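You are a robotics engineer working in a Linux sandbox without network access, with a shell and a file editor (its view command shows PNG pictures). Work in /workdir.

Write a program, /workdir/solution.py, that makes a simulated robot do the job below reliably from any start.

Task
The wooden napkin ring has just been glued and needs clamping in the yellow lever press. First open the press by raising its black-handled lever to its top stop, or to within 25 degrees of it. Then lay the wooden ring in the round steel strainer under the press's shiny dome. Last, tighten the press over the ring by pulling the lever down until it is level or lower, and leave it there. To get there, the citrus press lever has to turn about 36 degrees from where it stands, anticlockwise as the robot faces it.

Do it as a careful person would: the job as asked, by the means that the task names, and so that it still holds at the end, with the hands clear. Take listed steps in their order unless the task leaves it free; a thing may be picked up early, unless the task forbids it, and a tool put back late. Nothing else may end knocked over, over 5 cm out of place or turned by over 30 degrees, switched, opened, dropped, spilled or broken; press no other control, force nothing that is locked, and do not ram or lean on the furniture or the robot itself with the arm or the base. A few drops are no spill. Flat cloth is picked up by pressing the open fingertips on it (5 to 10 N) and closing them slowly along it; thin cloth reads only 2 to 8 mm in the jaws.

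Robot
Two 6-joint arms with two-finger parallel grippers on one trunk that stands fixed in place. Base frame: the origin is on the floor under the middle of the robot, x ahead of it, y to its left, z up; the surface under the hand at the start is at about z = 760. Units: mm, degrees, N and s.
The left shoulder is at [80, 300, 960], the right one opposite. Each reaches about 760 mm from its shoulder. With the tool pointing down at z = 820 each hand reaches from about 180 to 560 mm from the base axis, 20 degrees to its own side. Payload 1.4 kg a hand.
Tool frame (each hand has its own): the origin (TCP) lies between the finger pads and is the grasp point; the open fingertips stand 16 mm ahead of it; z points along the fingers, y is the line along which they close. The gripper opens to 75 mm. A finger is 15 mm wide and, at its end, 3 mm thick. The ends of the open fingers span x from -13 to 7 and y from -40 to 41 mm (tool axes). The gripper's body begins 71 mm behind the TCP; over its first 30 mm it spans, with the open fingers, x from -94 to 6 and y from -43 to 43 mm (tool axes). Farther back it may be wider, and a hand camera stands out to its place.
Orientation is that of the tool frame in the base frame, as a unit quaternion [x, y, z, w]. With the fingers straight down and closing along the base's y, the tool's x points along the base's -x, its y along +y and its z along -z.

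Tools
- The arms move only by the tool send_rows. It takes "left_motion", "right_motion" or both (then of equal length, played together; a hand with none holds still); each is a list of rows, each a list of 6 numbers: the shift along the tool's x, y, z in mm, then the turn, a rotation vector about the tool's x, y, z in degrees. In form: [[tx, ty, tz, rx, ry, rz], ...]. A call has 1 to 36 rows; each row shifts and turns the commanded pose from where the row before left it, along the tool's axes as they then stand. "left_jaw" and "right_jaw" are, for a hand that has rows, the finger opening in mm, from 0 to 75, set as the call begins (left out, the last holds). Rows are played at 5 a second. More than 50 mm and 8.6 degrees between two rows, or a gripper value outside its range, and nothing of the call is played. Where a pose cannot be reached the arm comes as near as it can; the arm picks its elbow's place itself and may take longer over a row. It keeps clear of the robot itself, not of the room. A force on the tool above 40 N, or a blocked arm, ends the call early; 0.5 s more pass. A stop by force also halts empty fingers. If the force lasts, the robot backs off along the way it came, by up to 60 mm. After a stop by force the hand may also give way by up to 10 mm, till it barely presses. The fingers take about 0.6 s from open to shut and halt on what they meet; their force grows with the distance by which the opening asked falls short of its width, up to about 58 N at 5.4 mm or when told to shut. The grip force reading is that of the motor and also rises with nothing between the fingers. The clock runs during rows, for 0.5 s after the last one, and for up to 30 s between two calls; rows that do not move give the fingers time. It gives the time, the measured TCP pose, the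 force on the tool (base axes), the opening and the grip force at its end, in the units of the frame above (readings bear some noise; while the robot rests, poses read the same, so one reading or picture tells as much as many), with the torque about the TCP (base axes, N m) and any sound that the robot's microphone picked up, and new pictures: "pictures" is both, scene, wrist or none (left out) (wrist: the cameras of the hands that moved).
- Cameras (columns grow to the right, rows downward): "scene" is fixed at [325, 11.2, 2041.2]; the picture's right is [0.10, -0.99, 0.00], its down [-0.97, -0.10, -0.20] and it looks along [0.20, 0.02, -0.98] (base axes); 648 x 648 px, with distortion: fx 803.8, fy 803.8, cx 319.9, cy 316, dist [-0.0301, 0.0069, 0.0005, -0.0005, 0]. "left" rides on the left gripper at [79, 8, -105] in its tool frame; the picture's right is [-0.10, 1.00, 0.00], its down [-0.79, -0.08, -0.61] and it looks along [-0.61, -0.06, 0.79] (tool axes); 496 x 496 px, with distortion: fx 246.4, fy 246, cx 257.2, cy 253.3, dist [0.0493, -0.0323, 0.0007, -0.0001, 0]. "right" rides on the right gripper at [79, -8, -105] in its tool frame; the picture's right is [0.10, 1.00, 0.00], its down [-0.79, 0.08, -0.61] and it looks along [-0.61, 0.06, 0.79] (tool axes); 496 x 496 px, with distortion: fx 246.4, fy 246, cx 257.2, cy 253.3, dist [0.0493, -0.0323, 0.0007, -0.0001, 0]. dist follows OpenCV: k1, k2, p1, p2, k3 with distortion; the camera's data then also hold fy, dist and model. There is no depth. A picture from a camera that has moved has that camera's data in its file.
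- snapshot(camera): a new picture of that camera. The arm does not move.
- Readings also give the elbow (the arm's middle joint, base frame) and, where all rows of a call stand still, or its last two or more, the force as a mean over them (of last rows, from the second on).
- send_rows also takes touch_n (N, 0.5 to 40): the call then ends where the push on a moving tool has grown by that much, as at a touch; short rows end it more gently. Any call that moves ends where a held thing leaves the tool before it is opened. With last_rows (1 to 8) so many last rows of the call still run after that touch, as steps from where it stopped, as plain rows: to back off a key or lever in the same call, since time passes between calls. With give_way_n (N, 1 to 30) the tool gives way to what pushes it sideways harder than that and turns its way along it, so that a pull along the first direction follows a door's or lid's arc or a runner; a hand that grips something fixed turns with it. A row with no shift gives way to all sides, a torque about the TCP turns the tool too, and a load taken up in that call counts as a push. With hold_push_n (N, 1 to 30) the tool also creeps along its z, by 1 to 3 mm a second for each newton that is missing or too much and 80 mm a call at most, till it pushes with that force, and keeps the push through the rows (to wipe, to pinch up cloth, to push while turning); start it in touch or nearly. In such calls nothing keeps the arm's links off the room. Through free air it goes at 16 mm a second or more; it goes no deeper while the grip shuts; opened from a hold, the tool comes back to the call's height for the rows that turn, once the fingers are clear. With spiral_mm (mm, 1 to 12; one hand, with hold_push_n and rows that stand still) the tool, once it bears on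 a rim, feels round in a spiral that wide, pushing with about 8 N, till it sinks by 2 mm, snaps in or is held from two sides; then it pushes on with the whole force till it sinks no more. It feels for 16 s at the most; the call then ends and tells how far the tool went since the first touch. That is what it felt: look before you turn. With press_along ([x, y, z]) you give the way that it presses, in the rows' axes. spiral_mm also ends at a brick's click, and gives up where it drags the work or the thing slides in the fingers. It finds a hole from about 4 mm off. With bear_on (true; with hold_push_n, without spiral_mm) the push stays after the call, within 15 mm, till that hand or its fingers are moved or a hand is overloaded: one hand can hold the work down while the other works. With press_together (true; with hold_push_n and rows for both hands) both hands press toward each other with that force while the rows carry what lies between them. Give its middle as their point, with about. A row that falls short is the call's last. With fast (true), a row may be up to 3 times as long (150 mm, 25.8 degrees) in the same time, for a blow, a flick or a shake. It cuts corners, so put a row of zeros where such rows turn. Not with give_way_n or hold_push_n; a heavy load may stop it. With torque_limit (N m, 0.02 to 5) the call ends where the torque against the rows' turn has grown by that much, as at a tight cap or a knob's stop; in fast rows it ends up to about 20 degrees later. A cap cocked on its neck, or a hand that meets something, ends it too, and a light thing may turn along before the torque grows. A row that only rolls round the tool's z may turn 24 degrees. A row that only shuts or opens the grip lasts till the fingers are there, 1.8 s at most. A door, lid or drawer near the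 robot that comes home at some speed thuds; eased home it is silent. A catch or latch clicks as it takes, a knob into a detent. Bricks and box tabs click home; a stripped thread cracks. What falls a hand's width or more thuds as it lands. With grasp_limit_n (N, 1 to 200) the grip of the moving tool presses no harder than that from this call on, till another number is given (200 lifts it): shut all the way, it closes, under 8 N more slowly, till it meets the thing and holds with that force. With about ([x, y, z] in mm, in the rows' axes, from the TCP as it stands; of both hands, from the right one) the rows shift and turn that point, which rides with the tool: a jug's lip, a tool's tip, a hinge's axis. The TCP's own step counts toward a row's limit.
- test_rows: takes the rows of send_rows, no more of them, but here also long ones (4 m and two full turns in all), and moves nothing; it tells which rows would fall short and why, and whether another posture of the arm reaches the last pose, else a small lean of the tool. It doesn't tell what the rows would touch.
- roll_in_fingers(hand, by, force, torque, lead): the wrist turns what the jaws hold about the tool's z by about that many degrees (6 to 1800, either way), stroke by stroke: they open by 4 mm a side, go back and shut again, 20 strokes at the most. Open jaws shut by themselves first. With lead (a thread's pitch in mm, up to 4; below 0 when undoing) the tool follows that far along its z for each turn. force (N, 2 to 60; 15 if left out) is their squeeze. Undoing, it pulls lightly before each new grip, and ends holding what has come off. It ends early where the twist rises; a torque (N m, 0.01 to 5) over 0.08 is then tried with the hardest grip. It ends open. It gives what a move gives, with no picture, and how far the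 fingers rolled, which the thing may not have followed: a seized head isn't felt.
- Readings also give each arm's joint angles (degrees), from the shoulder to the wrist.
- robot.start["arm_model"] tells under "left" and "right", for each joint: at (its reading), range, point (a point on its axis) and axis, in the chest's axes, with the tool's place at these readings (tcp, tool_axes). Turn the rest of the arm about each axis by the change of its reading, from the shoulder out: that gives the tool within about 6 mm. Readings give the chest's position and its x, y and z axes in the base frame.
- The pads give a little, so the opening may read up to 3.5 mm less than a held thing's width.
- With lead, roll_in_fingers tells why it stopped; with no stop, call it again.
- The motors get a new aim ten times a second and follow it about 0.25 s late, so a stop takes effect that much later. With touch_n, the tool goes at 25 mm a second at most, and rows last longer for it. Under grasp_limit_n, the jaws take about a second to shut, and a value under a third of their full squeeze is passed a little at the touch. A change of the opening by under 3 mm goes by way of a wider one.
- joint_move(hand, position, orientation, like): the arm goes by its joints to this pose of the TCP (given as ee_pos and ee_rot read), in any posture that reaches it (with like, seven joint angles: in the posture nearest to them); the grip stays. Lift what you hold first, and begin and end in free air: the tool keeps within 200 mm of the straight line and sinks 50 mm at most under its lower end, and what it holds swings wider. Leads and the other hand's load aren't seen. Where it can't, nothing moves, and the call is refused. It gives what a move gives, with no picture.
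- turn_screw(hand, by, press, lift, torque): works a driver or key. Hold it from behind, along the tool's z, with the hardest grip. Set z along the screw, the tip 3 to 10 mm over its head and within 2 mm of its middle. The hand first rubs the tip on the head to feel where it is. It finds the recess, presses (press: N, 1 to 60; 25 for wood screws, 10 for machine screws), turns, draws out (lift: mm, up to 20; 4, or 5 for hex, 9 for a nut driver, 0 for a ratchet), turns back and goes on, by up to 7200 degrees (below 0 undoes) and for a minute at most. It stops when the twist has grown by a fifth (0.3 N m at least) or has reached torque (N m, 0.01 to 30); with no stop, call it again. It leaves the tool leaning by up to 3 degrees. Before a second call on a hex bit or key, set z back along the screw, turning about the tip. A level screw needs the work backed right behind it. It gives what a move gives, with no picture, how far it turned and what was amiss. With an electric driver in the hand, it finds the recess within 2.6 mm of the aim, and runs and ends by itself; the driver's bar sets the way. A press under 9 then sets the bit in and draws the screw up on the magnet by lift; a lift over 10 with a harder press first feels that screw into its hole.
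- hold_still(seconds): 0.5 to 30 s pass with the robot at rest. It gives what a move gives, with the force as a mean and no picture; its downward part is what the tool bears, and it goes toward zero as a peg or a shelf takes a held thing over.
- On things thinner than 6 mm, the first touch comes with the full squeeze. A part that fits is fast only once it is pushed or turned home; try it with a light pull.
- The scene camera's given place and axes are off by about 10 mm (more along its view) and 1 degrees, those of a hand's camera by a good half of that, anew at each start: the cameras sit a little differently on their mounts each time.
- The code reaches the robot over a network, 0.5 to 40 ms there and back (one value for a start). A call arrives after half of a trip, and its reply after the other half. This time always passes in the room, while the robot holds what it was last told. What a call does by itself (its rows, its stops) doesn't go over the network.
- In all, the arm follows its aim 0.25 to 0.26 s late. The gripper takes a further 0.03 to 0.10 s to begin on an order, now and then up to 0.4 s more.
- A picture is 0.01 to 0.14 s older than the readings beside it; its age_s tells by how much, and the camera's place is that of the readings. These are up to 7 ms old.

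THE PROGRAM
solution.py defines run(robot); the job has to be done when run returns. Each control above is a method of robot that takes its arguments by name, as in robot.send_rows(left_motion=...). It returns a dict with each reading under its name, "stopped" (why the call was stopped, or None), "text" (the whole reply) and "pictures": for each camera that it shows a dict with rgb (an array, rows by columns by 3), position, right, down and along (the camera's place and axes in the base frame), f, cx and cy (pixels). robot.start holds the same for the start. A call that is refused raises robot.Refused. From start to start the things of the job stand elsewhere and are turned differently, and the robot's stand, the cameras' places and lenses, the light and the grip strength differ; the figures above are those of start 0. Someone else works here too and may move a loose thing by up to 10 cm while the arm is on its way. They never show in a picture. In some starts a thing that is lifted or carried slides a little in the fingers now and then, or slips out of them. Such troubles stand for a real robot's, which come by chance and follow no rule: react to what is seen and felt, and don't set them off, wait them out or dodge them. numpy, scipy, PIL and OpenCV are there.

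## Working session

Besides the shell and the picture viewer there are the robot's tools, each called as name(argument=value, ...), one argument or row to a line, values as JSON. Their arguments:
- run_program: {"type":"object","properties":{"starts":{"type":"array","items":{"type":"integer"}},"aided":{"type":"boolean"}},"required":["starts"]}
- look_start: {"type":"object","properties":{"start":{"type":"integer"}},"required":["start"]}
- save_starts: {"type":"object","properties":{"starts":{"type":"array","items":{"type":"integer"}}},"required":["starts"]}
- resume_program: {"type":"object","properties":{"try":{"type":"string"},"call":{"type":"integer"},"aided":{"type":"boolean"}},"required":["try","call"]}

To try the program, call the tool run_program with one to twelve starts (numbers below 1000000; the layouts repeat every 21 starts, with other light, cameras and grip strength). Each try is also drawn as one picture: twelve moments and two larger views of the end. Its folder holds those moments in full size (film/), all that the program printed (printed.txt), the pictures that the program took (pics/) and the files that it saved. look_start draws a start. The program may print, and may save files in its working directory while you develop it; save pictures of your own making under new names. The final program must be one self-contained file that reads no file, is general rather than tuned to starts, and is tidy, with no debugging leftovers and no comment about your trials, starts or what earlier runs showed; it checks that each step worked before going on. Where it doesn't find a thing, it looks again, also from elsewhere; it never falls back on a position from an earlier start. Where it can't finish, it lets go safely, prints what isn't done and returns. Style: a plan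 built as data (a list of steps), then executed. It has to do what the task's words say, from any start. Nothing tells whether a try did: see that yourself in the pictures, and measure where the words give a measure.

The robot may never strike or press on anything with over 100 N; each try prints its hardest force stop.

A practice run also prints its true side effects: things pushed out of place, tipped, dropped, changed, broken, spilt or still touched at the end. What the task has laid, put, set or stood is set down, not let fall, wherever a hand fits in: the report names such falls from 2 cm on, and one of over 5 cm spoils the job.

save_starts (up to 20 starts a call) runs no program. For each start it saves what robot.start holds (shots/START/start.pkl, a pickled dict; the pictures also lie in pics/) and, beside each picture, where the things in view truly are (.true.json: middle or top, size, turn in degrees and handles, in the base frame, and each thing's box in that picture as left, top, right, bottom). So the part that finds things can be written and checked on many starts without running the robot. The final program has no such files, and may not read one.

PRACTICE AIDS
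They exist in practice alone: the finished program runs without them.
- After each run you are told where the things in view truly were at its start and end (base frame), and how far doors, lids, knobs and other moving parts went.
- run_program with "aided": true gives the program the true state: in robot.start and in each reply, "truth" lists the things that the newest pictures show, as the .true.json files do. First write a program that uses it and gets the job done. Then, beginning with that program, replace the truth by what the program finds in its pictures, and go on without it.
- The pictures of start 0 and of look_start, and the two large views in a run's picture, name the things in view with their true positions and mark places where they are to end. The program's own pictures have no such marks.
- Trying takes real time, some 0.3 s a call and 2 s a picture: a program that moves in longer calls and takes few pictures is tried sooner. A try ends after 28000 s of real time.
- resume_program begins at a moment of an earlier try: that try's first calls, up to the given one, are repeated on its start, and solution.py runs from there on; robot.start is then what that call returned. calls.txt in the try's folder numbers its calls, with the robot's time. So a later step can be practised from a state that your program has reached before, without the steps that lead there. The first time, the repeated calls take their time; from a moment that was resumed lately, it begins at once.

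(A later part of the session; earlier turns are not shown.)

```bash
cd /workdir/dev && cat p3_vision.py p4_seeing.py p8_faults.py p9_debug.py build.sh lg.sh
```

```text
# ---------------------------------------------------------------- fitting shapes to pictures

class Camera:
    """One picture, its lens, and the cues along whose edges outlines are fitted."""

    def __init__(self, picture):
        axes = np.column_stack([picture["right"], picture["down"], picture["along"]])
        self.pose = pose(picture["position"], Rotation.from_matrix(axes).as_matrix())
        self.focal = np.array([picture["f"], picture.get("fy", picture["f"])])
        self.centre = np.array([picture["cx"], picture["cy"]])
        self.distortion = np.array(picture.get("dist", np.zeros(5)), float)
        self.rgb = cv2.GaussianBlur(np.asarray(picture["rgb"], np.float32), (0, 0), 0.7)
        self.rgb *= self._white_balance()
        red, green, blue = self.rgb.transpose(2, 0, 1)
        wood = 2 * (red - green - 0.6 * np.maximum(green - blue - 1.2 * np.maximum(red - green, 10), 0)) / (red + 40)
        dark = -0.4 * np.log(self.rgb.max(axis=2) + 25)
        self.cues = {"warm": (red - blue) / (red + 50), "wood": np.maximum(wood, -0.1), "dark": dark, "steel": dark}

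    def _white_balance(self):
        """Gains that make the bench grey, or the whole picture where the bench is out of view."""
        bench = np.mgrid[430:860:15, -400:400:15, BENCH_Z:BENCH_Z + 1].reshape(3, -1).T
        points = apply(inverse(self.pose), bench)
        pixels = self.project(points)
        pixels = pixels[(points[:, 2] > 50) & self.shows(pixels)].astype(int)
        colours = self.rgb[pixels[:, 1], pixels[:, 0]] if len(pixels) > 150 else self.rgb[::8, ::8].reshape(-1, 3)
        colours = colours[colours.sum(axis=1) >= 0.7 * np.median(colours.sum(axis=1))] + 1
        order = np.argsort(colours[:, 0] / colours[:, 2])
        grey = colours[order[len(order) // 5:len(order) // 2 + 1]].mean(axis=0)
        return np.clip(grey.mean() / grey, 0.75, 1.35)

    def shows(self, pixels):
        return ((pixels > 3) & (pixels < np.array(self.rgb.shape[1::-1]) - 4)).all(axis=1)

    def project(self, points):
        """Pixels of points given in the camera's own axes."""
        flat = points[:, :2] / np.maximum(points[:, 2:], 1.0)
        k1, k2, p1, p2, k3 = self.distortion
        x, y = flat.T
        r2 = np.minimum(x * x + y * y, 2.5)
        radial = 1 + r2 * (k1 + r2 * (k2 + r2 * k3))
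        bent = np.column_stack([x * radial + 2 * p1 * x * y + p2 * (r2 + 2 * x * x),
                                y * radial + p1 * (r2 + 2 * y * y) + 2 * p2 * x * y])
        return bent * self.focal + self.centre

    def on_level(self, pixel, height):
        """Where a pixel's ray meets a horizontal plane, in the base frame."""
        matrix = np.array([[self.focal[0], 0, self.centre[0]], [0, self.focal[1], self.centre[1]], [0, 0, 1]])
        flat = cv2.undistortPoints(np.array([[pixel]], float), matrix, self.distortion).ravel()
        ray = self.pose[:3, :3] @ (*flat, 1)
        return self.pose[:3, 3] + ray * (height - self.pose[2, 3]) / ray[2]


def sample(image, pixels):
    return cv2.remap(image, pixels.astype(np.float32), None, cv2.INTER_LINEAR, borderMode=cv2.BORDER_REPLICATE)


class Outline:
    """Points along the visible outlines of solids, given as (corners in camera axes, cue or None)."""

    def __init__(self, camera, solids, spacing=3.0):
        self.camera = camera
        hulls, rows, first = [], [], 0
        for corners, _ in solids:
            flat = corners[:, :2] / np.maximum(corners[:, 2:], 1.0) * camera.focal
            order = cv2.convexHull(flat.astype(np.float32), returnPoints=False).ravel()
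            sides = flat[np.roll(order, -1)] - flat[order]
            lengths = np.linalg.norm(sides, axis=1) + 1e-9
            normals = np.column_stack([sides[:, 1], -sides[:, 0]]) / lengths[:, None]
            hulls.append((order, flat[order], sides, lengths, normals))
        for index, ((corners, cue), (order, starts, sides, lengths, normals)) in enumerate(zip(solids, hulls)):
            if cue and corners[:, 2].min() > 20:
                ends = np.cumsum(lengths)
                along = np.arange(0, ends[-1], spacing)
                side = np.searchsorted(ends, along, "right")
                share = 1 - (ends[side] - along) / lengths[side]
                flat = starts[side] + share[:, None] * sides[side]
                free = np.ones(len(flat), bool)
                for other, (_, other_starts, _, _, other_normals) in enumerate(hulls):
                    if other != index and solids[other][0][:, 2].min() > 1:
                        free &= (flat @ other_normals.T - (other_starts * other_normals).sum(axis=1)).max(axis=1) > 3
                a, b = order[side], np.roll(order, -1)[side]
                share = share * corners[a, 2] / (share * corners[a, 2] + (1 - share) * corners[b, 2])
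                rows.append(np.column_stack([first + a, first + b, share, normals[side], np.full(len(a), index)])[free])
            first += len(corners)
        self.table = np.vstack(rows) if rows else np.zeros((0, 6))
        pixels = self.pixels(solids)
        inside = camera.shows(pixels)
        self.table, self.at = self.table[inside], pixels[inside]
        self.normals, self.solid = self.table[:, 3:5], self.table[:, 5].astype(int)
        self.cue = np.array([solids[index][1] for index in self.solid])

    def pixels(self, solids):
        """Where the same points lie for the solids in another place."""
        corners = np.vstack([corners for corners, _ in solids])
        a, b, share = self.table[:, 0].astype(int), self.table[:, 1].astype(int), self.table[:, 2:3]
        return self.camera.project(corners[a] * (1 - share) + corners[b] * share)

    def edges(self, reach):
        """For each point, the distance along its normal to the best edge, and that edge's clarity (0 to 1)."""
        steps = np.arange(-reach - 2, reach + 2.01, 0.5)
        lines = self.at[:, None] + steps[None, :, None] * self.normals[:, None]
        drops = np.zeros((len(lines), len(steps) - 4))
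        for cue in set(self.cue):
            profile = sample(self.camera.cues[cue], lines[self.cue == cue])
            drop = profile[:, :-4] - profile[:, 4:]
            drops[self.cue == cue] = np.abs(drop) if cue == "steel" else np.maximum(drop, 0)
        steps = steps[2:-2]
        best = 2 + np.argmax((np.sqrt(drops) * np.exp(-0.5 * (steps / (1.3 * reach)) ** 2))[:, 2:-2], axis=1)
        rows = np.arange(len(best))
        for _ in range(2):
            best = np.clip(best + np.argmax([drops[rows, best + k] for k in (-1, 0, 1)], axis=0) - 1, 1, len(steps) - 2)
        before, peak, after = (drops[rows, best + k] for k in (-1, 0, 1))
        fine = np.clip(0.5 * (before - after) / np.minimum(before - 2 * peak + after, -1e-6), -1, 1)
        return steps[best] + 0.5 * fine, np.clip((peak - 0.015) / 0.06, 0, 1)

    def best_shift(self, span, blur):
        """The shift of the whole outline, up to span pixels, that lays it best on edges, and its score."""
        grid = np.arange(-span, span + 1, max(1, round(blur / 2)))
        shifts = np.stack(np.meshgrid(grid, grid), axis=-1).reshape(-1, 2)
        score = np.zeros(len(shifts))
        for cue in set(self.cue) - {"steel"}:
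            image = cv2.GaussianBlur(self.camera.cues[cue], (0, 0), blur)
            at, across = self.at[self.cue == cue][::2], blur * self.normals[self.cue == cue][::2]
            drop = sample(image, shifts[:, None] + at - across) - sample(image, shifts[:, None] + at + across)
            score += np.tanh(drop / 0.1).sum(axis=1)
        score *= 1 - 0.15 * (np.linalg.norm(shifts, axis=1) / span) ** 2
        return shifts[score.argmax()], 2 * score.max() / max(len(self.at), 1)


class Fit:
    """Fits model(values) -> solids to a picture; spread is how far each value is expected to be off."""

    def __init__(self, camera, model, expected, spread, first=None, span=0, blur=4.0, reaches=(12, 9, 6, 4, 3, 2, 2)):
        self.camera, self.model, self.spread = camera, model, np.array(spread, float)
        self.prior = np.array(expected, float)
        self.values = np.array(expected if first is None else first, float)
        self.agrees, self.solid = np.zeros(0, bool), np.zeros(0, int)
        for reach in ((None,) if span else ()) + tuple(reaches):
            outline = Outline(camera, model(self.values))
            if len(outline.at) < 12:
                return
            if reach is None:
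                shift, _ = outline.best_shift(span, blur)
                self._improve(outline, outline.normals @ shift, np.ones(len(outline.at)), 2 * blur)
            else:
                distances, clarity = outline.edges(reach)
                if reach > 4:
                    clarity *= outline.cue != "steel"
                self._improve(outline, distances, clarity, 0.35 * reach)
        self.outline = Outline(camera, model(self.values))
        if len(self.outline.at) >= 12:
            distances, clarity = self.outline.edges(3)
            self.agrees, self.solid = (np.abs(distances) < 1.5) & (clarity > 0.2), self.outline.solid

    def _improve(self, outline, distances, clarity, scale):
        """One robust least-squares step that moves the outline's points by these distances."""
        nudges = 0.01 * np.diag(self.spread)
        slopes = np.column_stack([((outline.pixels(self.model(self.values + nudge)) - outline.at)
                                   * outline.normals).sum(axis=1) / 0.01 for nudge in nudges])
        offset = (self.values - self.prior) / self.spread
        step, weights = np.zeros(len(offset)), clarity
        for _ in range(6):
            weighted = slopes.T * weights / (2.5 * scale) ** 2
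            step = np.linalg.solve(weighted @ slopes + np.eye(len(step)), weighted @ distances - offset)
            weights = clarity / (1 + ((distances - slopes @ step) / scale) ** 2)
        self.values += step * self.spread

    def support(self, *solids):
        """The share of outline points (of these solids, or of all) that lie on an edge."""
        chosen = self.agrees[np.isin(self.solid, solids)] if solids else self.agrees
        return chosen.sum() / max(len(chosen), 12)


# ---------------------------------------------------------------- finding things from above

def press_from_above(camera):
    """The press's pose and its lever's angle, or None. Trims the camera's pose to agree with them."""
    yellow = ((camera.cues["warm"] > 0.42) & (camera.rgb[..., 1] > 0.55 * camera.rgb[..., 0])).astype(np.uint8)
    count, _, stats, centres = cv2.connectedComponentsWithStats(cv2.morphologyEx(yellow, cv2.MORPH_OPEN, np.ones((5, 5))))
    if count < 2:
        return None
    middle = camera.on_level(centres[1 + stats[1:, cv2.CC_STAT_AREA].argmax()], BENCH_Z + 60)

    def press_pose(values):
        return pose((*values[:2], BENCH_Z), turn(values[2] * Z))

    def model(values):
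        solids = placed(inverse(nudged(camera.pose, values[4:])) @ press_pose(values), press_parts(values[3]))
        return [(corners, None if cue == "steel" else cue) for corners, cue in solids]

    guesses = [np.r_[middle[:2], yaw, lever, np.zeros(6)] for yaw in range(-60, 61, 10) for lever in range(0, 86, 21)]
    guesses.sort(key=lambda guess: -Outline(camera, model(guess), 5).best_shift(45, 4)[1])
    fit = max((Fit(camera, model, guess, [80, 80, 20, 30, 3, 3, 10, 0.3, 0.3, 0.3], span=45) for guess in guesses[:6]),
              key=Fit.support)
    if fit.support() < 0.6:
        return None
    press = press_pose(fit.values)
    camera.pose = nudged(camera.pose, fit.values[4:])
    return press, fit.values[3]


def best_lever(camera, solids_at, levers):
    """Of these lever angles, the one at which the press's moving parts lie best on edges."""
    def merit(lever):
        outline = Outline(camera, solids_at(lever))
        distances, clarity = outline.edges(3)
        weights = np.select([outline.solid == HANDLE, outline.solid >= DOME], [2, 1])
        return (clarity * (np.abs(distances) < 2) - 0.5) @ weights

    return max(levers, key=merit)


def floor_under(point, press):
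    """The height of what a ring at this place rests on: the press's foot or the bench."""
    on_foot = (np.abs(apply(inverse(press), point)[:2]) < FOOT_HALF[:2]).all()
    return BENCH_Z + (2 * FOOT_HALF[2] if on_foot else 0)


def resting_rings(point, floor):
    """The ways a ring can rest near a point: flat, or on its side in several directions."""
    flat = pose((*point[:2], floor + RING_HALF_HEIGHT))
    return [flat] + [pose((*point[:2], floor + RING_RADIUS), turn(yaw * Z) @ turn(90 * Y)) for yaw in range(0, 180, 30)]


def lies_flat(ring):
    return abs(ring[2, 2]) > np.cos(np.radians(45))


def fit_ring(camera, view, ring, spread, hidden_by=(), span=0):
    """Fits the ring near the given pose; view is the camera's pose in the same frame."""
    def model(values):
        return [(apply(inverse(view) @ nudged(ring, values), RING), "wood"), *hidden_by]

    fit = Fit(camera, model, np.zeros(6), spread, span=span, blur=2.5, reaches=(6, 4, 3, 2, 2))
    fit.ring = nudged(ring, fit.values)
    return fit


def round_contrast(image, cell, band, other):
    """By how much the image, nearly all round each place, is higher between the radii of band than of other."""
    reach = int(max(*band, *other) / cell) + 1
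    offsets = np.mgrid[-reach:reach + 1, -reach:reach + 1] * cell
    distance, angle = np.hypot(*offsets), np.arctan2(*offsets)
    contrasts = []
    for sector in np.linspace(0, 2 * np.pi, 8, endpoint=False):
        high, low = ((np.cos(angle - sector) > 0.85) & (distance > near) & (distance < far) for near, far in (band, other))
        contrasts.append(cv2.filter2D(image, -1, high / high.sum() - low / low.sum()))
    return np.sort(contrasts, axis=0)[:6].mean(axis=0)


def wood_spots(camera, view, press, lever):
    """Places on the bench, best first, where a ring-sized patch is woodier than all round it."""
    cell = 3
    grid = np.mgrid[200:800:cell, -600:600:cell, BENCH_Z + 20:BENCH_Z + 21][..., 0].transpose(1, 2, 0)
    points = apply(inverse(view), grid.reshape(-1, 3))
    pixels = camera.project(points)
    hidden = np.zeros(camera.rgb.shape[:2], np.uint8)
    for corners, _ in placed(inverse(view) @ press, press_parts(lever)[HEAD:]):
        if corners[:, 2].min() > 20:
            cv2.fillConvexPoly(hidden, cv2.convexHull(camera.project(corners).astype(np.int32)), 1)
    seen = ((points[:, 2] > 50) & camera.shows(pixels)).reshape(grid.shape[:2])
    pixels = pixels.reshape(*grid.shape[:2], 2)
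    wood = sample(camera.cues["wood"], pixels)
    score = round_contrast(wood, cell, (9, 22), (30, 40)) * seen * (sample(hidden, pixels) == 0)
    score *= cv2.blur(wood, (13, 13)) > 0.08
    peaks = np.argwhere((score == cv2.dilate(score, np.ones((15, 15)))) & (score > 0.03))
    return [grid[i, j] for i, j in sorted(peaks, key=lambda peak: -score[tuple(peak)])[:4]]


def ring_on_bench(camera, view, press, lever, hidden_by=(), expected=None):
    """The pose of the ring near the expected place, or wherever else on the bench this picture shows it, or None."""
    spots = [] if expected is None else [(expected, 30)]
    for spot, span in spots + [(spot, 8) for spot in wood_spots(camera, view, press, lever)]:
        sight = unit(spot - view[:3, 3])
        fits = [fit_ring(camera, view, shifted(ring, depth * sight), [9, 9, 7, 1, 1, 15], hidden_by, span)
                for ring in resting_rings(spot, floor_under(spot, press)) for depth in (0, -12, 12)]
        best = max(fits, key=lambda fit: fit.support() + 0.1 * lies_flat(fit.ring))
        if best.support() > 0.72:
            return best.ring
    return None


def ring_in_strainer(camera, view, press):
    """How clearly the pale top of a ring that lies flat shows in the strainer.

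    The steel mirrors the ring, so its outline is of no use here.
    """
    grid = np.mgrid[-60:61, -60:61, 2 * RING_HALF_HEIGHT:2 * RING_HALF_HEIGHT + 1][..., 0].transpose(1, 2, 0)
    pixels = camera.project(apply(inverse(view) @ press, STRAINER + grid.reshape(-1, 3))).reshape(121, 121, 2)
    pale = round_contrast(np.log(sample(camera.rgb[..., 0], pixels) + 25), 1, (17.5, 21.5), (8, 15))
    wooden = cv2.blur(sample(camera.cues["wood"], pixels), (31, 31)) > 0.15
    inside = np.linalg.norm(grid[..., :2], axis=2) < RIM_RADIUS - RING_RADIUS + 3
    return (pale * wooden * inside).max()

# ---- development: drop the ring on purpose
_sr=_R.send_rows; _st=dict(n=0,done=False,touch=0)
def _send(s,**k):
    f=_sys._getframe(1); H=f.f_locals['self']
    while f.f_code.co_name in('_play','move','try_move','creep','grip','look','travel'): f=f.f_back
    if 'kind' not in _st:
        x=[t for t in s.start['truth'] if t['name']=='napkin ring'][0]['centre'][0] if isinstance(s.start['truth'],list) else [t for t in s.start['truth']['things'] if t['name']=='napkin ring'][0]['centre'][0]
        _st['kind']=FAULTS[min(FAULTS,key=lambda a:abs(a-x))]
    if f.f_code.co_name=='lay_ring' and not _st['done']:
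        _st['n']+=1; kind=_st['kind']; m=H.side+'_motion'; rows=k[m]
        go={'P':_st['n']==1,'S':_st['n']==1,'A':_st['n']==1,'M':_st['n']==1,'B':_st['n']==2,'C':'touch_n' in k,'E':'touch_n' in k,'F':'touch_n' in k,'D':'down' in f.f_locals}[kind]
        if go:
            _st['done']=True
            part={'M':.7,'E':.35,'F':.6}.get(kind,0)
            if part: s.r.send_rows(**{m:rows[:max(1,int(len(rows)*part))]})
            if kind=='P': s.r.send_rows(**{m:[[0,0,0,0,7.8,0]]*9+[[0,0,10,0,0,0]]*2})
            if kind=='S': s.r.send_rows(**{m:[[0,0,0,0,0,8.5]]*10})
            s.r.send_rows(**{m:[[0]*6]*2,H.side+'_jaw':62})
            if kind in 'PS': s.r.send_rows(**{m:[[0,0,-20,0,0,0]]*4})
            r=s.r.send_rows(**{m:[[0]*6]*3,H.side+'_jaw':0})
            _L('  > DROP',kind,r[H.side+'_ee_pos'],r[H.side+'_finger_gap']); print('DROP',kind)
            r['stopped']='dropped on purpose'; return r
    return _sr(s,**k)
_R.send_rows=_send

# ---- development logging
import sys as _sys, pickle as _pickle
np.set_printoptions(precision=1,suppress=True,linewidth=200)
_log=open('log.txt','w'); _n=[0]; _fits=[]
def _L(*a): print(*a,file=_log,flush=True)
def _show(fit,name):
    z=np.ascontiguousarray(np.clip(fit.camera.rgb[...,::-1],0,255).astype(np.uint8))
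    if len(fit.agrees):
        for u,a in zip(fit.outline.at,fit.agrees): cv2.circle(z,tuple(np.round(u).astype(int).tolist()),0,(255,0,0) if a else (0,0,255),-1)
    _n[0]+=1; cv2.putText(z,f'{_n[0]} {name} {fit.support():.2f}',(5,490),0,.6,(0,255,0),2); cv2.imwrite(f'fit{_n[0]:02d}.jpg',z)
_fi=Fit.__init__
def _fi2(s,*a,**k): _fi(s,*a,**k); _fits.append(s)
Fit.__init__=_fi2
def _wrap(name):
    f=getattr(Job,name)
    def g(s,*a,**k):
        _fits.clear(); r=f(s,*a,**k); h=s.hand
        F=[x for x in _fits if len(x.values)==7 or hasattr(x,'ring')]; b=max(F,key=Fit.support) if F else (max(_fits,key=Fit.support) if _fits else None)
        if b is not None: _show(b,name)
        _L('  >',_n[0],name,h.side,'sup',b and round(b.support(),2),'n',len(_fits),'H',b and round(b.support(HANDLE),2),'off',h.offset,'skew',turn_vector(h.skew),'lever',round(s.lever,1),
           'ret',r if not isinstance(r,np.ndarray) else (r[:3,3]-s.press[:3,3],r[:3,2]),
           'held',None if h.ring is None else (h.ring[:3,3],round(float(np.degrees(np.arctan2(abs(h.ring[2,2]),h.ring[0,2]*np.sign(h.ring[2,2])))),1)))
        return r
    setattr(Job,name,g)
for _m in ('sight_press','sight_handle','sight_ring','sight_held_ring'): _wrap(_m)
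_lih=Job.lever_in_hand
def _lih2(s):
    r=_lih(s); f=_sys._getframe(1).f_locals; _L('     sent',round(f['levers'][-1],1),'read',round(r,1),'trail',round(f['levers'][-1]-r,1)); return r
Job.lever_in_hand=_lih2
_ris=ring_in_strainer
def ring_in_strainer(*a):
    r=_ris(*a); _L('  > in strainer',round(float(r),2)); return r
_clh=Job.choose_lever_hold
def _clh2(s,g):
    r=_clh(s,g); _L('  > hold',r and (r[0].side,r[1],round(r[0].ease([s.at_handle(l,*r[1]) for l in np.linspace(s.lever,g,5)])))); return r
Job.choose_lever_hold=_clh2
_run=run
class _R:
    def __init__(s,r): s.r=r; s.start=r.start; s.Refused=r.Refused; s.k=0
    def snapshot(s,**k): s.k+=1; return s.r.snapshot(**k)
    def __getattr__(s,n): return getattr(s.r,n)
    def send_rows(s,**k):
        s.k+=1; r=s.r.send_rows(**k); h='left' if 'left_motion' in k else 'right'; f=_sys._getframe(1); f=f.f_back if f.f_code.co_name=='_send' else f; H=f.f_locals['self']
        while f.f_code.co_name in('_play','move','try_move','creep','grip','look','travel'): f=f.f_back
        extra=[l for l in r['text'].split('\n') if not l.startswith(('left','right','chest','t:'))]
        _L(s.k,f.f_code.co_name,h[0],f"t{r['t']}",'n',len(k[h+'_motion']),np.array(r[h+'_ee_pos']),'lag',np.array(r[h+'_ee_pos'])-H.command[:3,3],round(float(np.degrees((Rotation.from_quat(r[h+'_ee_rot'])*Rotation.from_matrix(H.command[:3,:3]).inv()).magnitude())),1),'F',np.array(r[h+'_contact_force']),'gap',r[h+'_finger_gap'],'el',r[h+'_joint angles'][3],{a:b for a,b in k.items() if 'motion' not in a} or '',extra or '')
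        return r
def run(robot): _run(_R(robot))
cd /workdir/dev; cat p1_geometry.py p2_shapes.py p3_vision.py p4_seeing.py p5_hand.py p6_job.py > ../solution.py
[ -n "$1" ] && cat p9_debug.py >> ../solution.py
[ "$1" = faults ] && { echo "FAULTS=$2"; cat p8_faults.py; } >> ../solution.py
python3 -m py_compile ../solution.py && echo built
# usage: lg.sh run from-pattern count
sed -n "/$2/,\$p" /workdir/runs/$1/log.txt | head -$3 | sed 's/array//g; s/held None//; s/ H 0.0//; s/ret None//; s/ret True//; s/ret False/FALSE/; s/grasp_limit_n/gl/' | tr -s ' ' | cut -c1-${4:-190}
```

```bash
cd /workdir/dev && bash build.sh && bash lg.sh 018_start2 DROP 70 210; cat ../runs/018_start2/printed.txt
```

```text
built
 > DROP S [480.6, -318.6, 871.8] 0.0
47 back_off r t82.0 n 3 [ 480.7 -318.6 872. ] lag [0.1 0. 0.2] 0.0 F [ 1.8 -1.1 -1. ] gap 54.0 el 120.0 {'gl': 25, 'right_jaw': 54.0} 
48 back_off r t84.3 n 9 [ 425.4 -361.2 928.5] lag [-0.6 1.5 -3.8] 0.6 F [ 0.5 0.9 -3.1] gap 54.0 el 119.4 
49 back_off r t86.6 n 9 [ 268.8 -426.1 1025.6] lag [ 4.3 -1. 4.3] 1.2 F [ 1.6 -3.1 3.3] gap 75.1 el 124.0 {'right_jaw': 75.0} 
51 survey r t91.8 n 14 [ 376.8 -50.6 1143.7] lag [-1.4 1. 3.7] 1.1 F [-1.9 -4.6 -5.7] gap 75.1 el 60.4 
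52 sight_press r t92.5 n 1 [ 376.8 -50.5 1143.8] lag [-1.4 1.1 3.8] 1.1 F [-1.2 -3.7 -3.9] gap 75.1 el 60.4 
 > 8 sight_press right sup 0.82 n 2 off [-12.5 4.6 -5.9] skew [ 1.2 2.4 -5.6] lever 84.6 
54 ring_is_in r t93.6 n 1 [ 376.8 -50.5 1143.8] lag [-1.4 1.1 3.8] 1.1 F [-2.2 -4.1 -4.9] gap 75.1 el 60.4 
 > in strainer 0.0
56 find_ring r t96.9 n 14 [ 260.3 -424.7 1030.7] lag [-2.2 -0.1 4.8] 0.7 F [0.6 1.6 1.1] gap 75.1 el 123.1 {'right_jaw': 75.0} 
58 pick_ring r t100.5 n 12 [ 408.2 -154.8 902. ] lag [-1.2 -1.6 4.6] 0.7 F [-5.3 -3.7 -0.5] gap 75.1 el 123.9 {'right_jaw': 75.0} 
59 sight_ring r t101.2 n 1 [ 408.1 -154.8 901.5] lag [-1.3 -1.6 4.1] 0.7 F [-3. -2. -1.3] gap 75.1 el 123.9 
 > 9 sight_ring right sup 0.89 n 21 off [-12.5 4.6 -4. ] skew [ 1.2 2.4 -5.6] lever 84.6 ret (([-105.4, -121.3, 22. ]), ([0.6, 0.8, 0. ])) 
61 tip_ring_flat r t106.3 n 3 [ 408.7 -153.1 901.9] lag [-0.7 0.1 4.5] 0.6 F [-2.8 -1.3 0.5] gap 0.0 el 123.7 {'gl': 25, 'right_jaw': 0.0} 
62 tip_ring_flat r t107.9 n 5 [487. -89.1 856.6] lag [-1.9 -2.2 6.5] 0.8 F [-6.9 -3.4 -0.1] gap 0.0 el 104.2 
63 tip_ring_flat r t110.2 n 6 [492.3 -85.2 811.8] lag [ 1.4 -0.5 8.2] 1.0 F [-3.3 -2.2 0.9] gap 0.0 el 105.0 {'touch_n': 22} 
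64 tip_ring_flat r t110.9 n 1 [490.8 -86. 810.6] lag [3.3 0.4 8.7] 1.1 F [ 5.2 1.6 -0.2] gap 0.0 el 105.5 {'touch_n': 22} 
65 tip_ring_flat r t114.1 n 13 [ 455.8 -133.8 805.7] lag [4.2 2.9 4.4] 0.8 F [ 4.5 2.2 -1.6] gap 0.0 el 120.0 {'touch_n': 22} 
66 tip_ring_flat r t115.0 n 2 [ 453.3 -134.7 848.8] lag [-1.6 1.6 -1.3] 0.2 F [ 3.1 1.5 -2.8] gap 0.0 el 117.5 
67 pick_ring r t116.2 n 3 [ 417.9 -153.2 897.4] lag [4.3 2.9 1.4] 0.9 F [ 3.5 1.6 -0.7] gap 75.1 el 122.3 {'right_jaw': 75.0} 
68 sight_ring r t116.9 n 1 [ 418. -153.2 897.4] lag [4.4 2.9 1.4] 0.9 F [2.9 1.5 0. ] gap 75.1 el 122.3 
 > 10 sight_ring right sup 0.99 n 21 off [-12.5 4.6 -2. ] skew [ 1.2 2.4 -5.6] lever 84.6 ret (([-130.7, -163.4, 22. ]), ([ 0.6, 0.8, -0. ])) 
70 pick_ring r t118.1 n 1 [ 416.8 -154.5 896.2] lag [3.2 1.6 2.2] 0.8 F [ 4.7 2.5 -0.1] gap 75.1 el 122.6 
71 pick_ring r t119.4 n 2 [ 393. -196.5 897.1] lag [4.7 1.7 3.1] 1.0 F [ 3.5 1.3 -0.2] gap 75.1 el 130.0 {'right_jaw': 75.0} 
72 sight_ring r t120.1 n 1 [ 392.7 -196.9 898. ] lag [4.4 1.3 4. ] 1.1 F [3.2 0.4 0.1] gap 75.1 el 130.0 
 > 11 sight_ring right sup 0.91 n 21 off [-12.5 4.6 -3. ] skew [ 1.2 2.4 -5.6] lever 84.6 ret (([-132.5, -166.1, 22. ]), ([ 0.6, 0.8, -0. ])) 
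74 tip_ring_flat r t125.4 n 3 [ 390.8 -196.9 896.8] lag [2.5 1.3 2.8] 0.7 F [1.4 0. 0. ] gap 0.0 el 130.2 {'gl': 25, 'right_jaw': 0.0} 
75 tip_ring_flat r t127.0 n 5 [ 460.8 -133.5 854.9] lag [-1.7 -1.5 5.9] 0.5 F [-6.4 -3. 1.1] gap 0.0 el 115.3 
76 tip_ring_flat r t129.3 n 6 [ 467.1 -130.6 812.7] lag [ 2.9 -0. 9.5] 1.0 F [-0.5 -0.6 1.9] gap 0.0 el 116.8 {'touch_n': 22} 
77 tip_ring_flat r t130.1 n 1 [ 464.7 -131.6 809.6] lag [ 5.2 0.4 10.1] 1.2 F [0.7 0.3 2.1] gap 0.0 el 117.5 {'touch_n': 22} 
78 tip_ring_flat r t133.2 n 13 [ 431.9 -177.2 808. ] lag [9.6 4. 9. ] 2.2 F [3.1 2.2 1. ] gap 0.0 el 130.1 {'touch_n': 22} 
79 tip_ring_flat r t134.2 n 2 [ 428.1 -178.6 848.1] lag [ 0.6 2.2 -1. ] 0.3 F [ 4.8 1. -3.2] gap 0.0 el 126.5 ['heard: thud']
80 pick_ring r t135.7 n 3 [ 392.2 -199.5 897.6] lag [5.7 1.4 2.6] 0.9 F [ 5. 2. -0.4] gap 75.1 el 130.4 {'right_jaw': 75.0} 
81 sight_ring r t136.4 n 1 [ 392.2 -199.5 897.5] lag [5.7 1.4 2.5] 0.9 F [3.5 1.7 0.9] gap 75.1 el 130.4 
 > 12 sight_ring right sup 1.0 n 42 off [-12.5 4.6 -3.6] skew [ 1.2 2.4 -5.6] lever 84.6 ret (([-15.4, 56.4, 40. ]), ([-0.9, 0.5, -0. ])) 
83 pick_ring r t137.9 n 1 [ 391.8 -199.4 898. ] lag [5.3 1.5 2.4] 0.8 F [3.3 2.2 0.2] gap 75.1 el 130.4 
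84 back_off r t139.0 n 3 [ 391.7 -199.4 897.9] lag [5.2 1.5 2.3] 0.8 F [ 3.4 1.2 -0.5] gap 75.1 el 130.4 {'gl': 25, 'right_jaw': 75.0} 
85 back_off r t141.4 n 9 [ 348.8 -227.1 973.9] lag [ 0.4 1.7 -1.2] 0.5 F [-0.5 0.5 -2.2] gap 75.1 el 125.0 
86 back_off r t143.5 n 8 [ 262.8 -424.6 1024.3] lag [0.3 0. 0.7] 0.6 F [-0.4 4. -3.6] gap 75.1 el 124.5 {'right_jaw': 75.0} 
88 find_ring r t145.8 n 1 [ 252. -420.9 1023.1] lag [ 2. -0.9 3.1] 1.0 F [-0.2 -1. -0.6] gap 75.1 el 124.5 {'right_jaw': 75.0} 
91 find_ring r t149.6 n 5 [ 308.7 -298.6 1002.7] lag [-1.3 1.3 2.7] 1.3 F [-2.8 -0.7 -2.6] gap 75.1 el 116.8 
92 sight_ring r t150.3 n 1 [ 308.6 -298.4 1002.7] lag [-1.4 1.5 2.7] 1.3 F [-2.1 0.2 -2.7] gap 75.1 el 116.8 
 > 13 sight_ring right sup 0.7 n 84 off [0. 0. 0.] skew [0. 0. 0.] lever 86.0 
94 find_ring r t153.3 n 6 [ 261.4 -157.5 1001.6] lag [-3.4 -1. 1.6] 0.3 F [-2.9 -3.8 -5.1] gap 75.1 el 116.3 
95 sight_ring r t154.0 n 1 [ 261.8 -156.9 1002. ] lag [-3. -0.4 2. ] 0.4 F [-1.9 -1.6 -2.8] gap 75.1 el 116.2 
 > 14 sight_ring right sup 0.89 n 21 off [0. 0. 3.7] skew [0. 0. 0.] lever 86.0 ret (([73.2, 87.9, 40. ]), ([-0.5, 0.9, 0. ])) 
97 back_off r t156.0 n 3 [ 261.8 -156.8 1002.1] lag [-3. -0.3 2.1] 0.5 F [-1.3 -1.6 -2.2] gap 75.1 el 116.1 {'gl': 25, 'right_jaw': 75.0} 
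98 back_off r t158.3 n 9 [ 245.1 -417.2 1015.9] lag [-4.9 2.8 -0.4] 0.6 F [ 1.5 1.5 -0.1] gap 75.1 el 126.1 {'right_jaw': 75.0} 
100 find_ring r t160.5 n 1 [ 247.4 -419. 1020.4] lag [-2.6 1. 0.4] 0.4 F [-0.7 2.3 -2.7] gap 75.1 el 125.2 {'right_jaw': 75.0} 
103 find_ring r t164.0 n 5 [ 311.6 -299.6 1002.8] lag [1.6 0.3 2.8] 1.2 F [-1.5 -1.5 -2.6] gap 75.1 el 116.2 
104 sight_ring r t164.7 n 1 [ 311.6 -299.4 1002.8] lag [1.6 0.5 2.8] 1.2 F [-2.1 -1.6 -2.5] gap 75.1 el 116.2 
 > 15 sight_ring right sup 0.83 n 21 off [ 0. 0. -1.1] skew [0. 0. 0.] lever 86.0 ret (([81.5, 77.4, 40. ]), ([-0.6, 0.8, -0. ])) 
106 back_off r t166.7 n 3 [ 311.7 -299.4 1002.9] lag [1.7 0.5 2.9] 1.2 F [-3.5 -1.4 -3.1] gap 75.1 el 116.2 {'gl': 25, 'right_jaw': 75.0} 
107 back_off r t168.2 n 5 [ 250.2 -420. 1026.3] lag [0.2 0. 5.2] 0.2 F [2.5 1.5 1. ] gap 75.1 el 123.3 {'right_jaw': 75.0} 
109 find_ring r t170.5 n 1 [ 250.3 -419.6 1023.4] lag [0.3 0.4 3.4] 0.1 F [ 1.7 -1.1 2.3] gap 75.1 el 123.9 {'right_jaw': 75.0} 
112 find_ring r t174.4 n 5 [ 309.4 -299.1 1001.7] lag [-0.6 0.8 1.7] 0.9 F [-3.8 0.3 -5.3] gap 75.1 el 116.6 
113 sight_ring r t175.1 n 1 [ 309.4 -298.3 1001.5] lag [-0.6 1.6 1.5] 0.8 F [-2. -0.5 -1.8] gap 75.1 el 116.6 
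 > 16 sight_ring right sup 0.82 n 21 off [ 0. 0. -1.8] skew [0. 0. 0.] lever 86.0 ret (([107.4, 99.3, 22. ]), ([-0.7, 0.7, 0. ])) 
115 back_off r t177.1 n 3 [ 309.5 -298.3 1001.6] lag [-0.5 1.6 1.6] 0.8 F [-2.3 -1.6 -1.2] gap 75.1 el 116.5 {'gl': 25, 'right_jaw': 75.0} 
116 back_off r t178.7 n 5 [ 249.7 -419.2 1023.1] lag [-0.3 0.8 1.3] 0.4 F [-0.1 0. 0.6] gap 75.1 el 124.4 {'right_jaw': 75.0} 
118 find_ring r t180.8 n 1 [ 250. -419.7 1021.9] lag [0. 0.3 1.9] 0.4 F [0.9 0. 1.7] gap 75.1 el 124.6 {'right_jaw': 75.0} 
121 find_ring r t184.5 n 5 [ 311.5 -299.8 1002.3] lag [1.5 0.1 2.3] 1.1 F [-3.8 1.5 -3.7] gap 75.1 el 116.4 
122 sight_ring r t185.2 n 1 [ 311.5 -299.4 1002. ] lag [1.5 0.5 2. ] 1.0 F [-1.9 0. -1.7] gap 75.1 el 116.4 
 > 17 sight_ring right sup 0.87 n 21 off [ 0. 0. -7.5] skew [0. 0. 0.] lever 86.0 ret (([98.9, 90.7, 22. ]), ([-0.6, 0.8, 0. ])) 
124 back_off r t187.1 n 3 [ 311.5 -299.4 1002.1] lag [1.5 0.5 2.1] 1.0 F [-3.4 0.2 -2.4] gap 75.1 el 116.4 {'gl': 25, 'right_jaw': 75.0} 
125 back_off r t188.6 n 5 [ 250. -420.4 1031. ] lag [ 0. -0.4 3.5] 0.3 F [2. 0. 2.4] gap 75.1 el 122.2 {'right_jaw': 75.0} 
127 find_ring r t191.1 n 1 [ 250.6 -420.6 1024.3] lag [ 0.6 -0.6 4.3] 0.2 F [ 1.5 -2.3 3.9] gap 75.1 el 123.8 {'right_jaw': 75.0} 
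130 find_ring r t194.9 n 5 [ 311.8 -298.1 1001.1] lag [1.8 1.8 1.1] 1.2 F [-3.5 -0.7 -3.9] gap 75.1 el 116.6 
131 sight_ring r t195.6 n 1 [ 311.8 -298. 1001.1] lag [1.8 1.9 1.1] 1.2 F [-2.2 0. -2.8] gap 75.1 el 116.6 
 > 18 sight_ring right sup 0.87 n 21 off [ 0. 0. -14.] skew [0. 0. 0.] lever 86.0 ret (([89.2, 83.9, 22. ]), ([-0.6, 0.8, 0. ])) 
done: move the hands out of the way
done: find the press
done: raise the lever to its top stop
done: pick up the ring
DROP S
trouble with 'lay the ring in the strainer': the right hand was stopped: dropped on purpose
not yet: lay the ring in the strainer
trouble with 'pick up the ring': no hand can get at the ring
not yet: pick up the ring
trouble with 'pick up the ring': no hand can get at the ring
not yet: pick up the ring
trouble with 'pick up the ring': no hand can get at the ring
not yet: pick up the ring
trouble with 'pick up the ring': no hand can get at the ring
not yet: pick up the ring
trouble with 'pick up the ring': no hand can get at the ring
not yet: pick up the ring
trouble with 'pick up the ring': no hand can get at the ring
not yet: pick up the ring
not done: pick up the ring; lay the ring in the strainer; pull the lever down to level or lower; move the hands clear
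```

```bash
cd /workdir/dev && bash lg.sh 018_start9 DROP 40 210; cat ../runs/018_start9/printed.txt; ls ../runs/018_start9
```

```text
 > DROP P [357.4, -50.0, 846.9] 0.3
47 back_off r t78.6 n 3 [357.1 -49.8 847.6] lag [-0.3 0.2 0.7] 0.1 F [-2. -2.8 -1.8] gap 54.0 el 48.8 {'gl': 25, 'right_jaw': 54.0} ['stops so far: 1']
48 back_off r t79.5 n 9 [357.2 -49.9 848. ] lag [-21.1 -13.5 -90. ] 0.1 F [ 4.8 4. -0.8] gap 54.0 el 48.9 ['stops so far: 1']
49 back_off r t83.0 n 15 [ 248.6 -420.3 1015.4] lag [-2. -0.7 -2.1] 0.9 F [ 1.2 -0.2 -0.9] gap 75.0 el 125.5 {'right_jaw': 75.0} ['stops so far: 1']
51 survey r t87.8 n 13 [ 393. -99.7 1146.8] lag [-3.2 -4.3 6.8] 0.8 F [ 0. -1.3 -2.3] gap 75.0 el 70.8 ['stops so far: 1']
52 sight_press r t88.5 n 1 [ 392.8 -99.3 1146.8] lag [-3.4 -3.9 6.8] 0.8 F [-2.4 -1.8 -2.6] gap 75.0 el 70.8 ['stops so far: 1']
 > 8 sight_press right sup 0.93 n 2 H 0.86 off [-0.5 -1.9 4.5] skew [-1.8 -0.8 0.3] lever 86.2 
54 ring_is_in r t89.6 n 1 [ 392.8 -99.3 1146.8] lag [-3.4 -3.9 6.8] 0.8 F [-2. -1.9 -2.9] gap 75.0 el 70.8 ['stops so far: 1']
 > in strainer -0.0
56 find_ring r t92.7 n 13 [ 248.4 -417.1 1023.5] lag [-2.1 1. 8. ] 0.4 F [1.5 1.5 2.7] gap 75.0 el 124.5 {'right_jaw': 75.0} ['stops so far: 1']
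58 pick_ring r t96.5 n 11 [ 332.2 -163.7 890.1] lag [-5.2 -2.8 3.1] 0.3 F [-2. -2.1 -0.3] gap 75.0 el 138.0 {'right_jaw': 75.0} ['stops so far: 1']
59 sight_ring r t97.2 n 1 [ 332.2 -163.6 890.1] lag [-5.2 -2.7 3.1] 0.3 F [-2.3 -2.2 0. ] gap 75.0 el 138.0 ['stops so far: 1']
 > 9 sight_ring right sup 1.0 n 21 off [-0.5 -1.9 5.4] skew [-1.8 -0.8 0.3] lever 86.2 ret (([-119.3, -222.1, 22. ]), ([0.9, 0.4, 0. ])) 
61 tip_ring_flat r t101.9 n 3 [ 332.9 -162.5 890.1] lag [-4.5 -1.6 3.1] 0.4 F [-0.7 -1.5 -0.5] gap 0.0 el 137.8 {'gl': 25, 'right_jaw': 0.0} ['stops so far: 1']
62 tip_ring_flat r t103.4 n 5 [ 421.5 -109.7 847.4] lag [-6.6 -1.5 6.6] 0.5 F [-4.7 -2.7 0.5] gap 0.0 el 120.0 ['stops so far: 1']
63 tip_ring_flat r t105.8 n 6 [ 434.7 -104.2 805.8] lag [-0.1 2.4 11.7] 1.2 F [-0.1 -0.7 2. ] gap 0.0 el 120.6 {'touch_n': 22} ['stops so far: 1']
64 tip_ring_flat r t106.7 n 2 [ 429.4 -107.4 800.8] lag [ 1.2 3.2 11.7] 1.2 F [1. 1. 2.] gap 0.0 el 121.7 {'touch_n': 22} ['stops so far: 1']
65 tip_ring_flat r t109.8 n 13 [ 374.2 -131.6 796.1] lag [2.9 2.3 7.1] 1.2 F [ 3.6 0.8 -1. ] gap 0.0 el 137.3 {'touch_n': 22} ['stops so far: 1']
66 tip_ring_flat r t110.7 n 2 [ 369.1 -133.4 842. ] lag [-3.5 -2.6 1.3] 0.2 F [-0.9 -0.5 -3.8] gap 0.0 el 134.4 ['stops so far: 1']
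67 pick_ring r t112.2 n 3 [ 339.4 -160.3 892.9] lag [-0.6 1.3 6.3] 1.1 F [ 3.8 1.6 -2.7] gap 75.0 el 137.2 {'right_jaw': 75.0} ['stops so far: 1']
68 sight_ring r t112.8 n 1 [ 339.5 -160.8 892.8] lag [-0.5 0.8 6.2] 1.0 F [ 2.6 1.5 -0.5] gap 75.0 el 137.2 ['stops so far: 1']
 > 10 sight_ring right sup 1.0 n 42 off [-0.5 -1.9 5.2] skew [-1.8 -0.8 0.3] lever 86.2 ret (([-167.9, -241.8, 22. ]), ([0.9, 0.4, 0. ])) 
70 pick_ring r t114.3 n 1 [ 339.3 -160.6 892.8] lag [-0.7 1. 6. ] 1.0 F [1.5 1.8 0.5] gap 75.0 el 137.3 ['stops so far: 1']
71 pick_ring r t115.5 n 2 [ 293.4 -180.9 895.6] lag [2. 0.4 8.8] 1.3 F [ 2.3 1.6 -0.3] gap 75.0 el 146.1 {'right_jaw': 75.0} ['stops so far: 1']
72 sight_ring r t116.2 n 1 [ 293.3 -180.7 895.6] lag [1.9 0.6 8.8] 1.3 F [2.3 0.1 0.5] gap 75.0 el 146.1 ['stops so far: 1']
 > 11 sight_ring right sup 1.0 n 21 off [-0.5 -1.9 5.4] skew [-1.8 -0.8 0.3] lever 86.2 ret (([-167.6, -241.5, 22. ]), ([0.9, 0.4, 0. ])) 
74 tip_ring_flat r t121.1 n 3 [ 290.3 -181.9 893.5] lag [-1.1 -0.6 6.7] 0.6 F [1.5 0.9 0.6] gap 0.0 el 146.3 {'gl': 25, 'right_jaw': 0.0} ['stops so far: 1']
75 tip_ring_flat r t122.6 n 5 [ 375.1 -129.9 846.2] lag [-4.8 -2. 5.5] 0.3 F [-3.9 -1.9 0.2] gap 0.0 el 132.7 ['stops so far: 1']
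76 tip_ring_flat r t125.0 n 6 [ 385.4 -123.9 804.7] lag [0.7 2. 9.5] 1.2 F [-0.2 -0.2 2.5] gap 0.0 el 134.2 {'touch_n': 22} ['stops so far: 1']
77 tip_ring_flat r t125.8 n 1 [ 380.1 -127.8 800.3] lag [0.8 2. 9.1] 1.3 F [-1.4 -0.6 1.8] gap 0.0 el 135.3 {'touch_n': 22} ['stops so far: 1']
78 tip_ring_flat r t128.9 n 13 [ 326.1 -147.8 798. ] lag [2.8 4.2 6.4] 1.7 F [ 3.2 -0.1 -3.1] gap 0.0 el 149.1 {'touch_n': 22} ['stops so far: 1']
79 tip_ring_flat r t129.9 n 2 [ 321.3 -150.3 842.4] lag [-2.8 -0.3 1.7] 0.3 F [-2.6 -2.9 -2.8] gap 0.0 el 145.8 ['heard: thud', 'stops so far: 1']
80 pick_ring r t131.4 n 3 [ 292.4 -179.7 891.9] lag [0.7 1.3 5.3] 0.8 F [3.9 3.2 0.3] gap 75.0 el 146.3 {'right_jaw': 75.0} ['stops so far: 1']
81 sight_ring r t132.1 n 1 [ 292.5 -179.7 892. ] lag [0.8 1.3 5.4] 0.8 F [2.3 2.2 0.1] gap 75.0 el 146.3 ['stops so far: 1']
 > 12 sight_ring right sup 0.49 n 105 off [-0.5 -1.9 5.4] skew [-1.8 -0.8 0.3] lever 86.2 
83 back_off r t134.4 n 3 [ 292.4 -179.8 891.9] lag [0.7 1.2 5.3] 0.8 F [2.2 2.2 0.6] gap 75.0 el 146.3 {'gl': 25, 'right_jaw': 75.0} ['stops so far: 1']
84 back_off r t136.7 n 9 [ 247.6 -211.6 968.9] lag [-2.4 -0.7 -0.1] 0.4 F [-0.3 2.1 -2.3] gap 75.0 el 136.9 ['stops so far: 1']
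85 back_off r t138.8 n 8 [ 248.1 -414. 1013.7] lag [-2.4 4.1 -0.9] 0.9 F [-1.1 2.8 -3.6] gap 75.0 el 126.5 {'right_jaw': 75.0} ['stops so far: 1']
87 find_ring r t141.0 n 1 [ 249.3 -418.1 1020.8] lag [-0.7 1.9 0.8] 0.3 F [-0.1 2.8 -2.6] gap 75.0 el 125.0 {'right_jaw': 75.0} ['stops so far: 1']
89 back_off r t142.7 n 3 [ 249.3 -418.1 1020.9] lag [-0.7 1.9 0.9] 0.3 F [ 0.2 2.8 -1.9] gap 75.0 el 124.9 {'gl': 25, 'right_jaw': 75.0} ['stops so far: 1']
done: move the hands out of the way
done: find the press
done: raise the lever to its top stop
done: pick up the ring
DROP P
trouble with 'lay the ring in the strainer': the right hand was stopped: dropped on purpose
not yet: lay the ring in the strainer
trouble with 'pick up the ring': the ring is not where it was seen
not yet: pick up the ring
trouble with 'pick up the ring': no hand can get at the ring
not yet: pick up the ring
trouble with 'pick up the ring': no hand can get at the ring
not yet: pick up the ring
trouble with 'pick up the ring': no hand can get at the ring
not yet: pick up the ring
trouble with 'pick up the ring': no hand can get at the ring
not yet: pick up the ring
trouble with 'pick up the ring': no hand can get at the ring
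not yet: pick up the ring
not done: pick up the ring; lay the ring in the strainer; pull the lever down to level or lower; move the hands clear
calls.txt
film
film.png
fit01.jpg
fit02.jpg
fit03.jpg
fit04.jpg
fit05.jpg
fit06.jpg
fit07.jpg
fit08.jpg
fit09.jpg
fit10.jpg
fit11.jpg
fit12.jpg
log.txt
pics
printed.txt
solution.py
```

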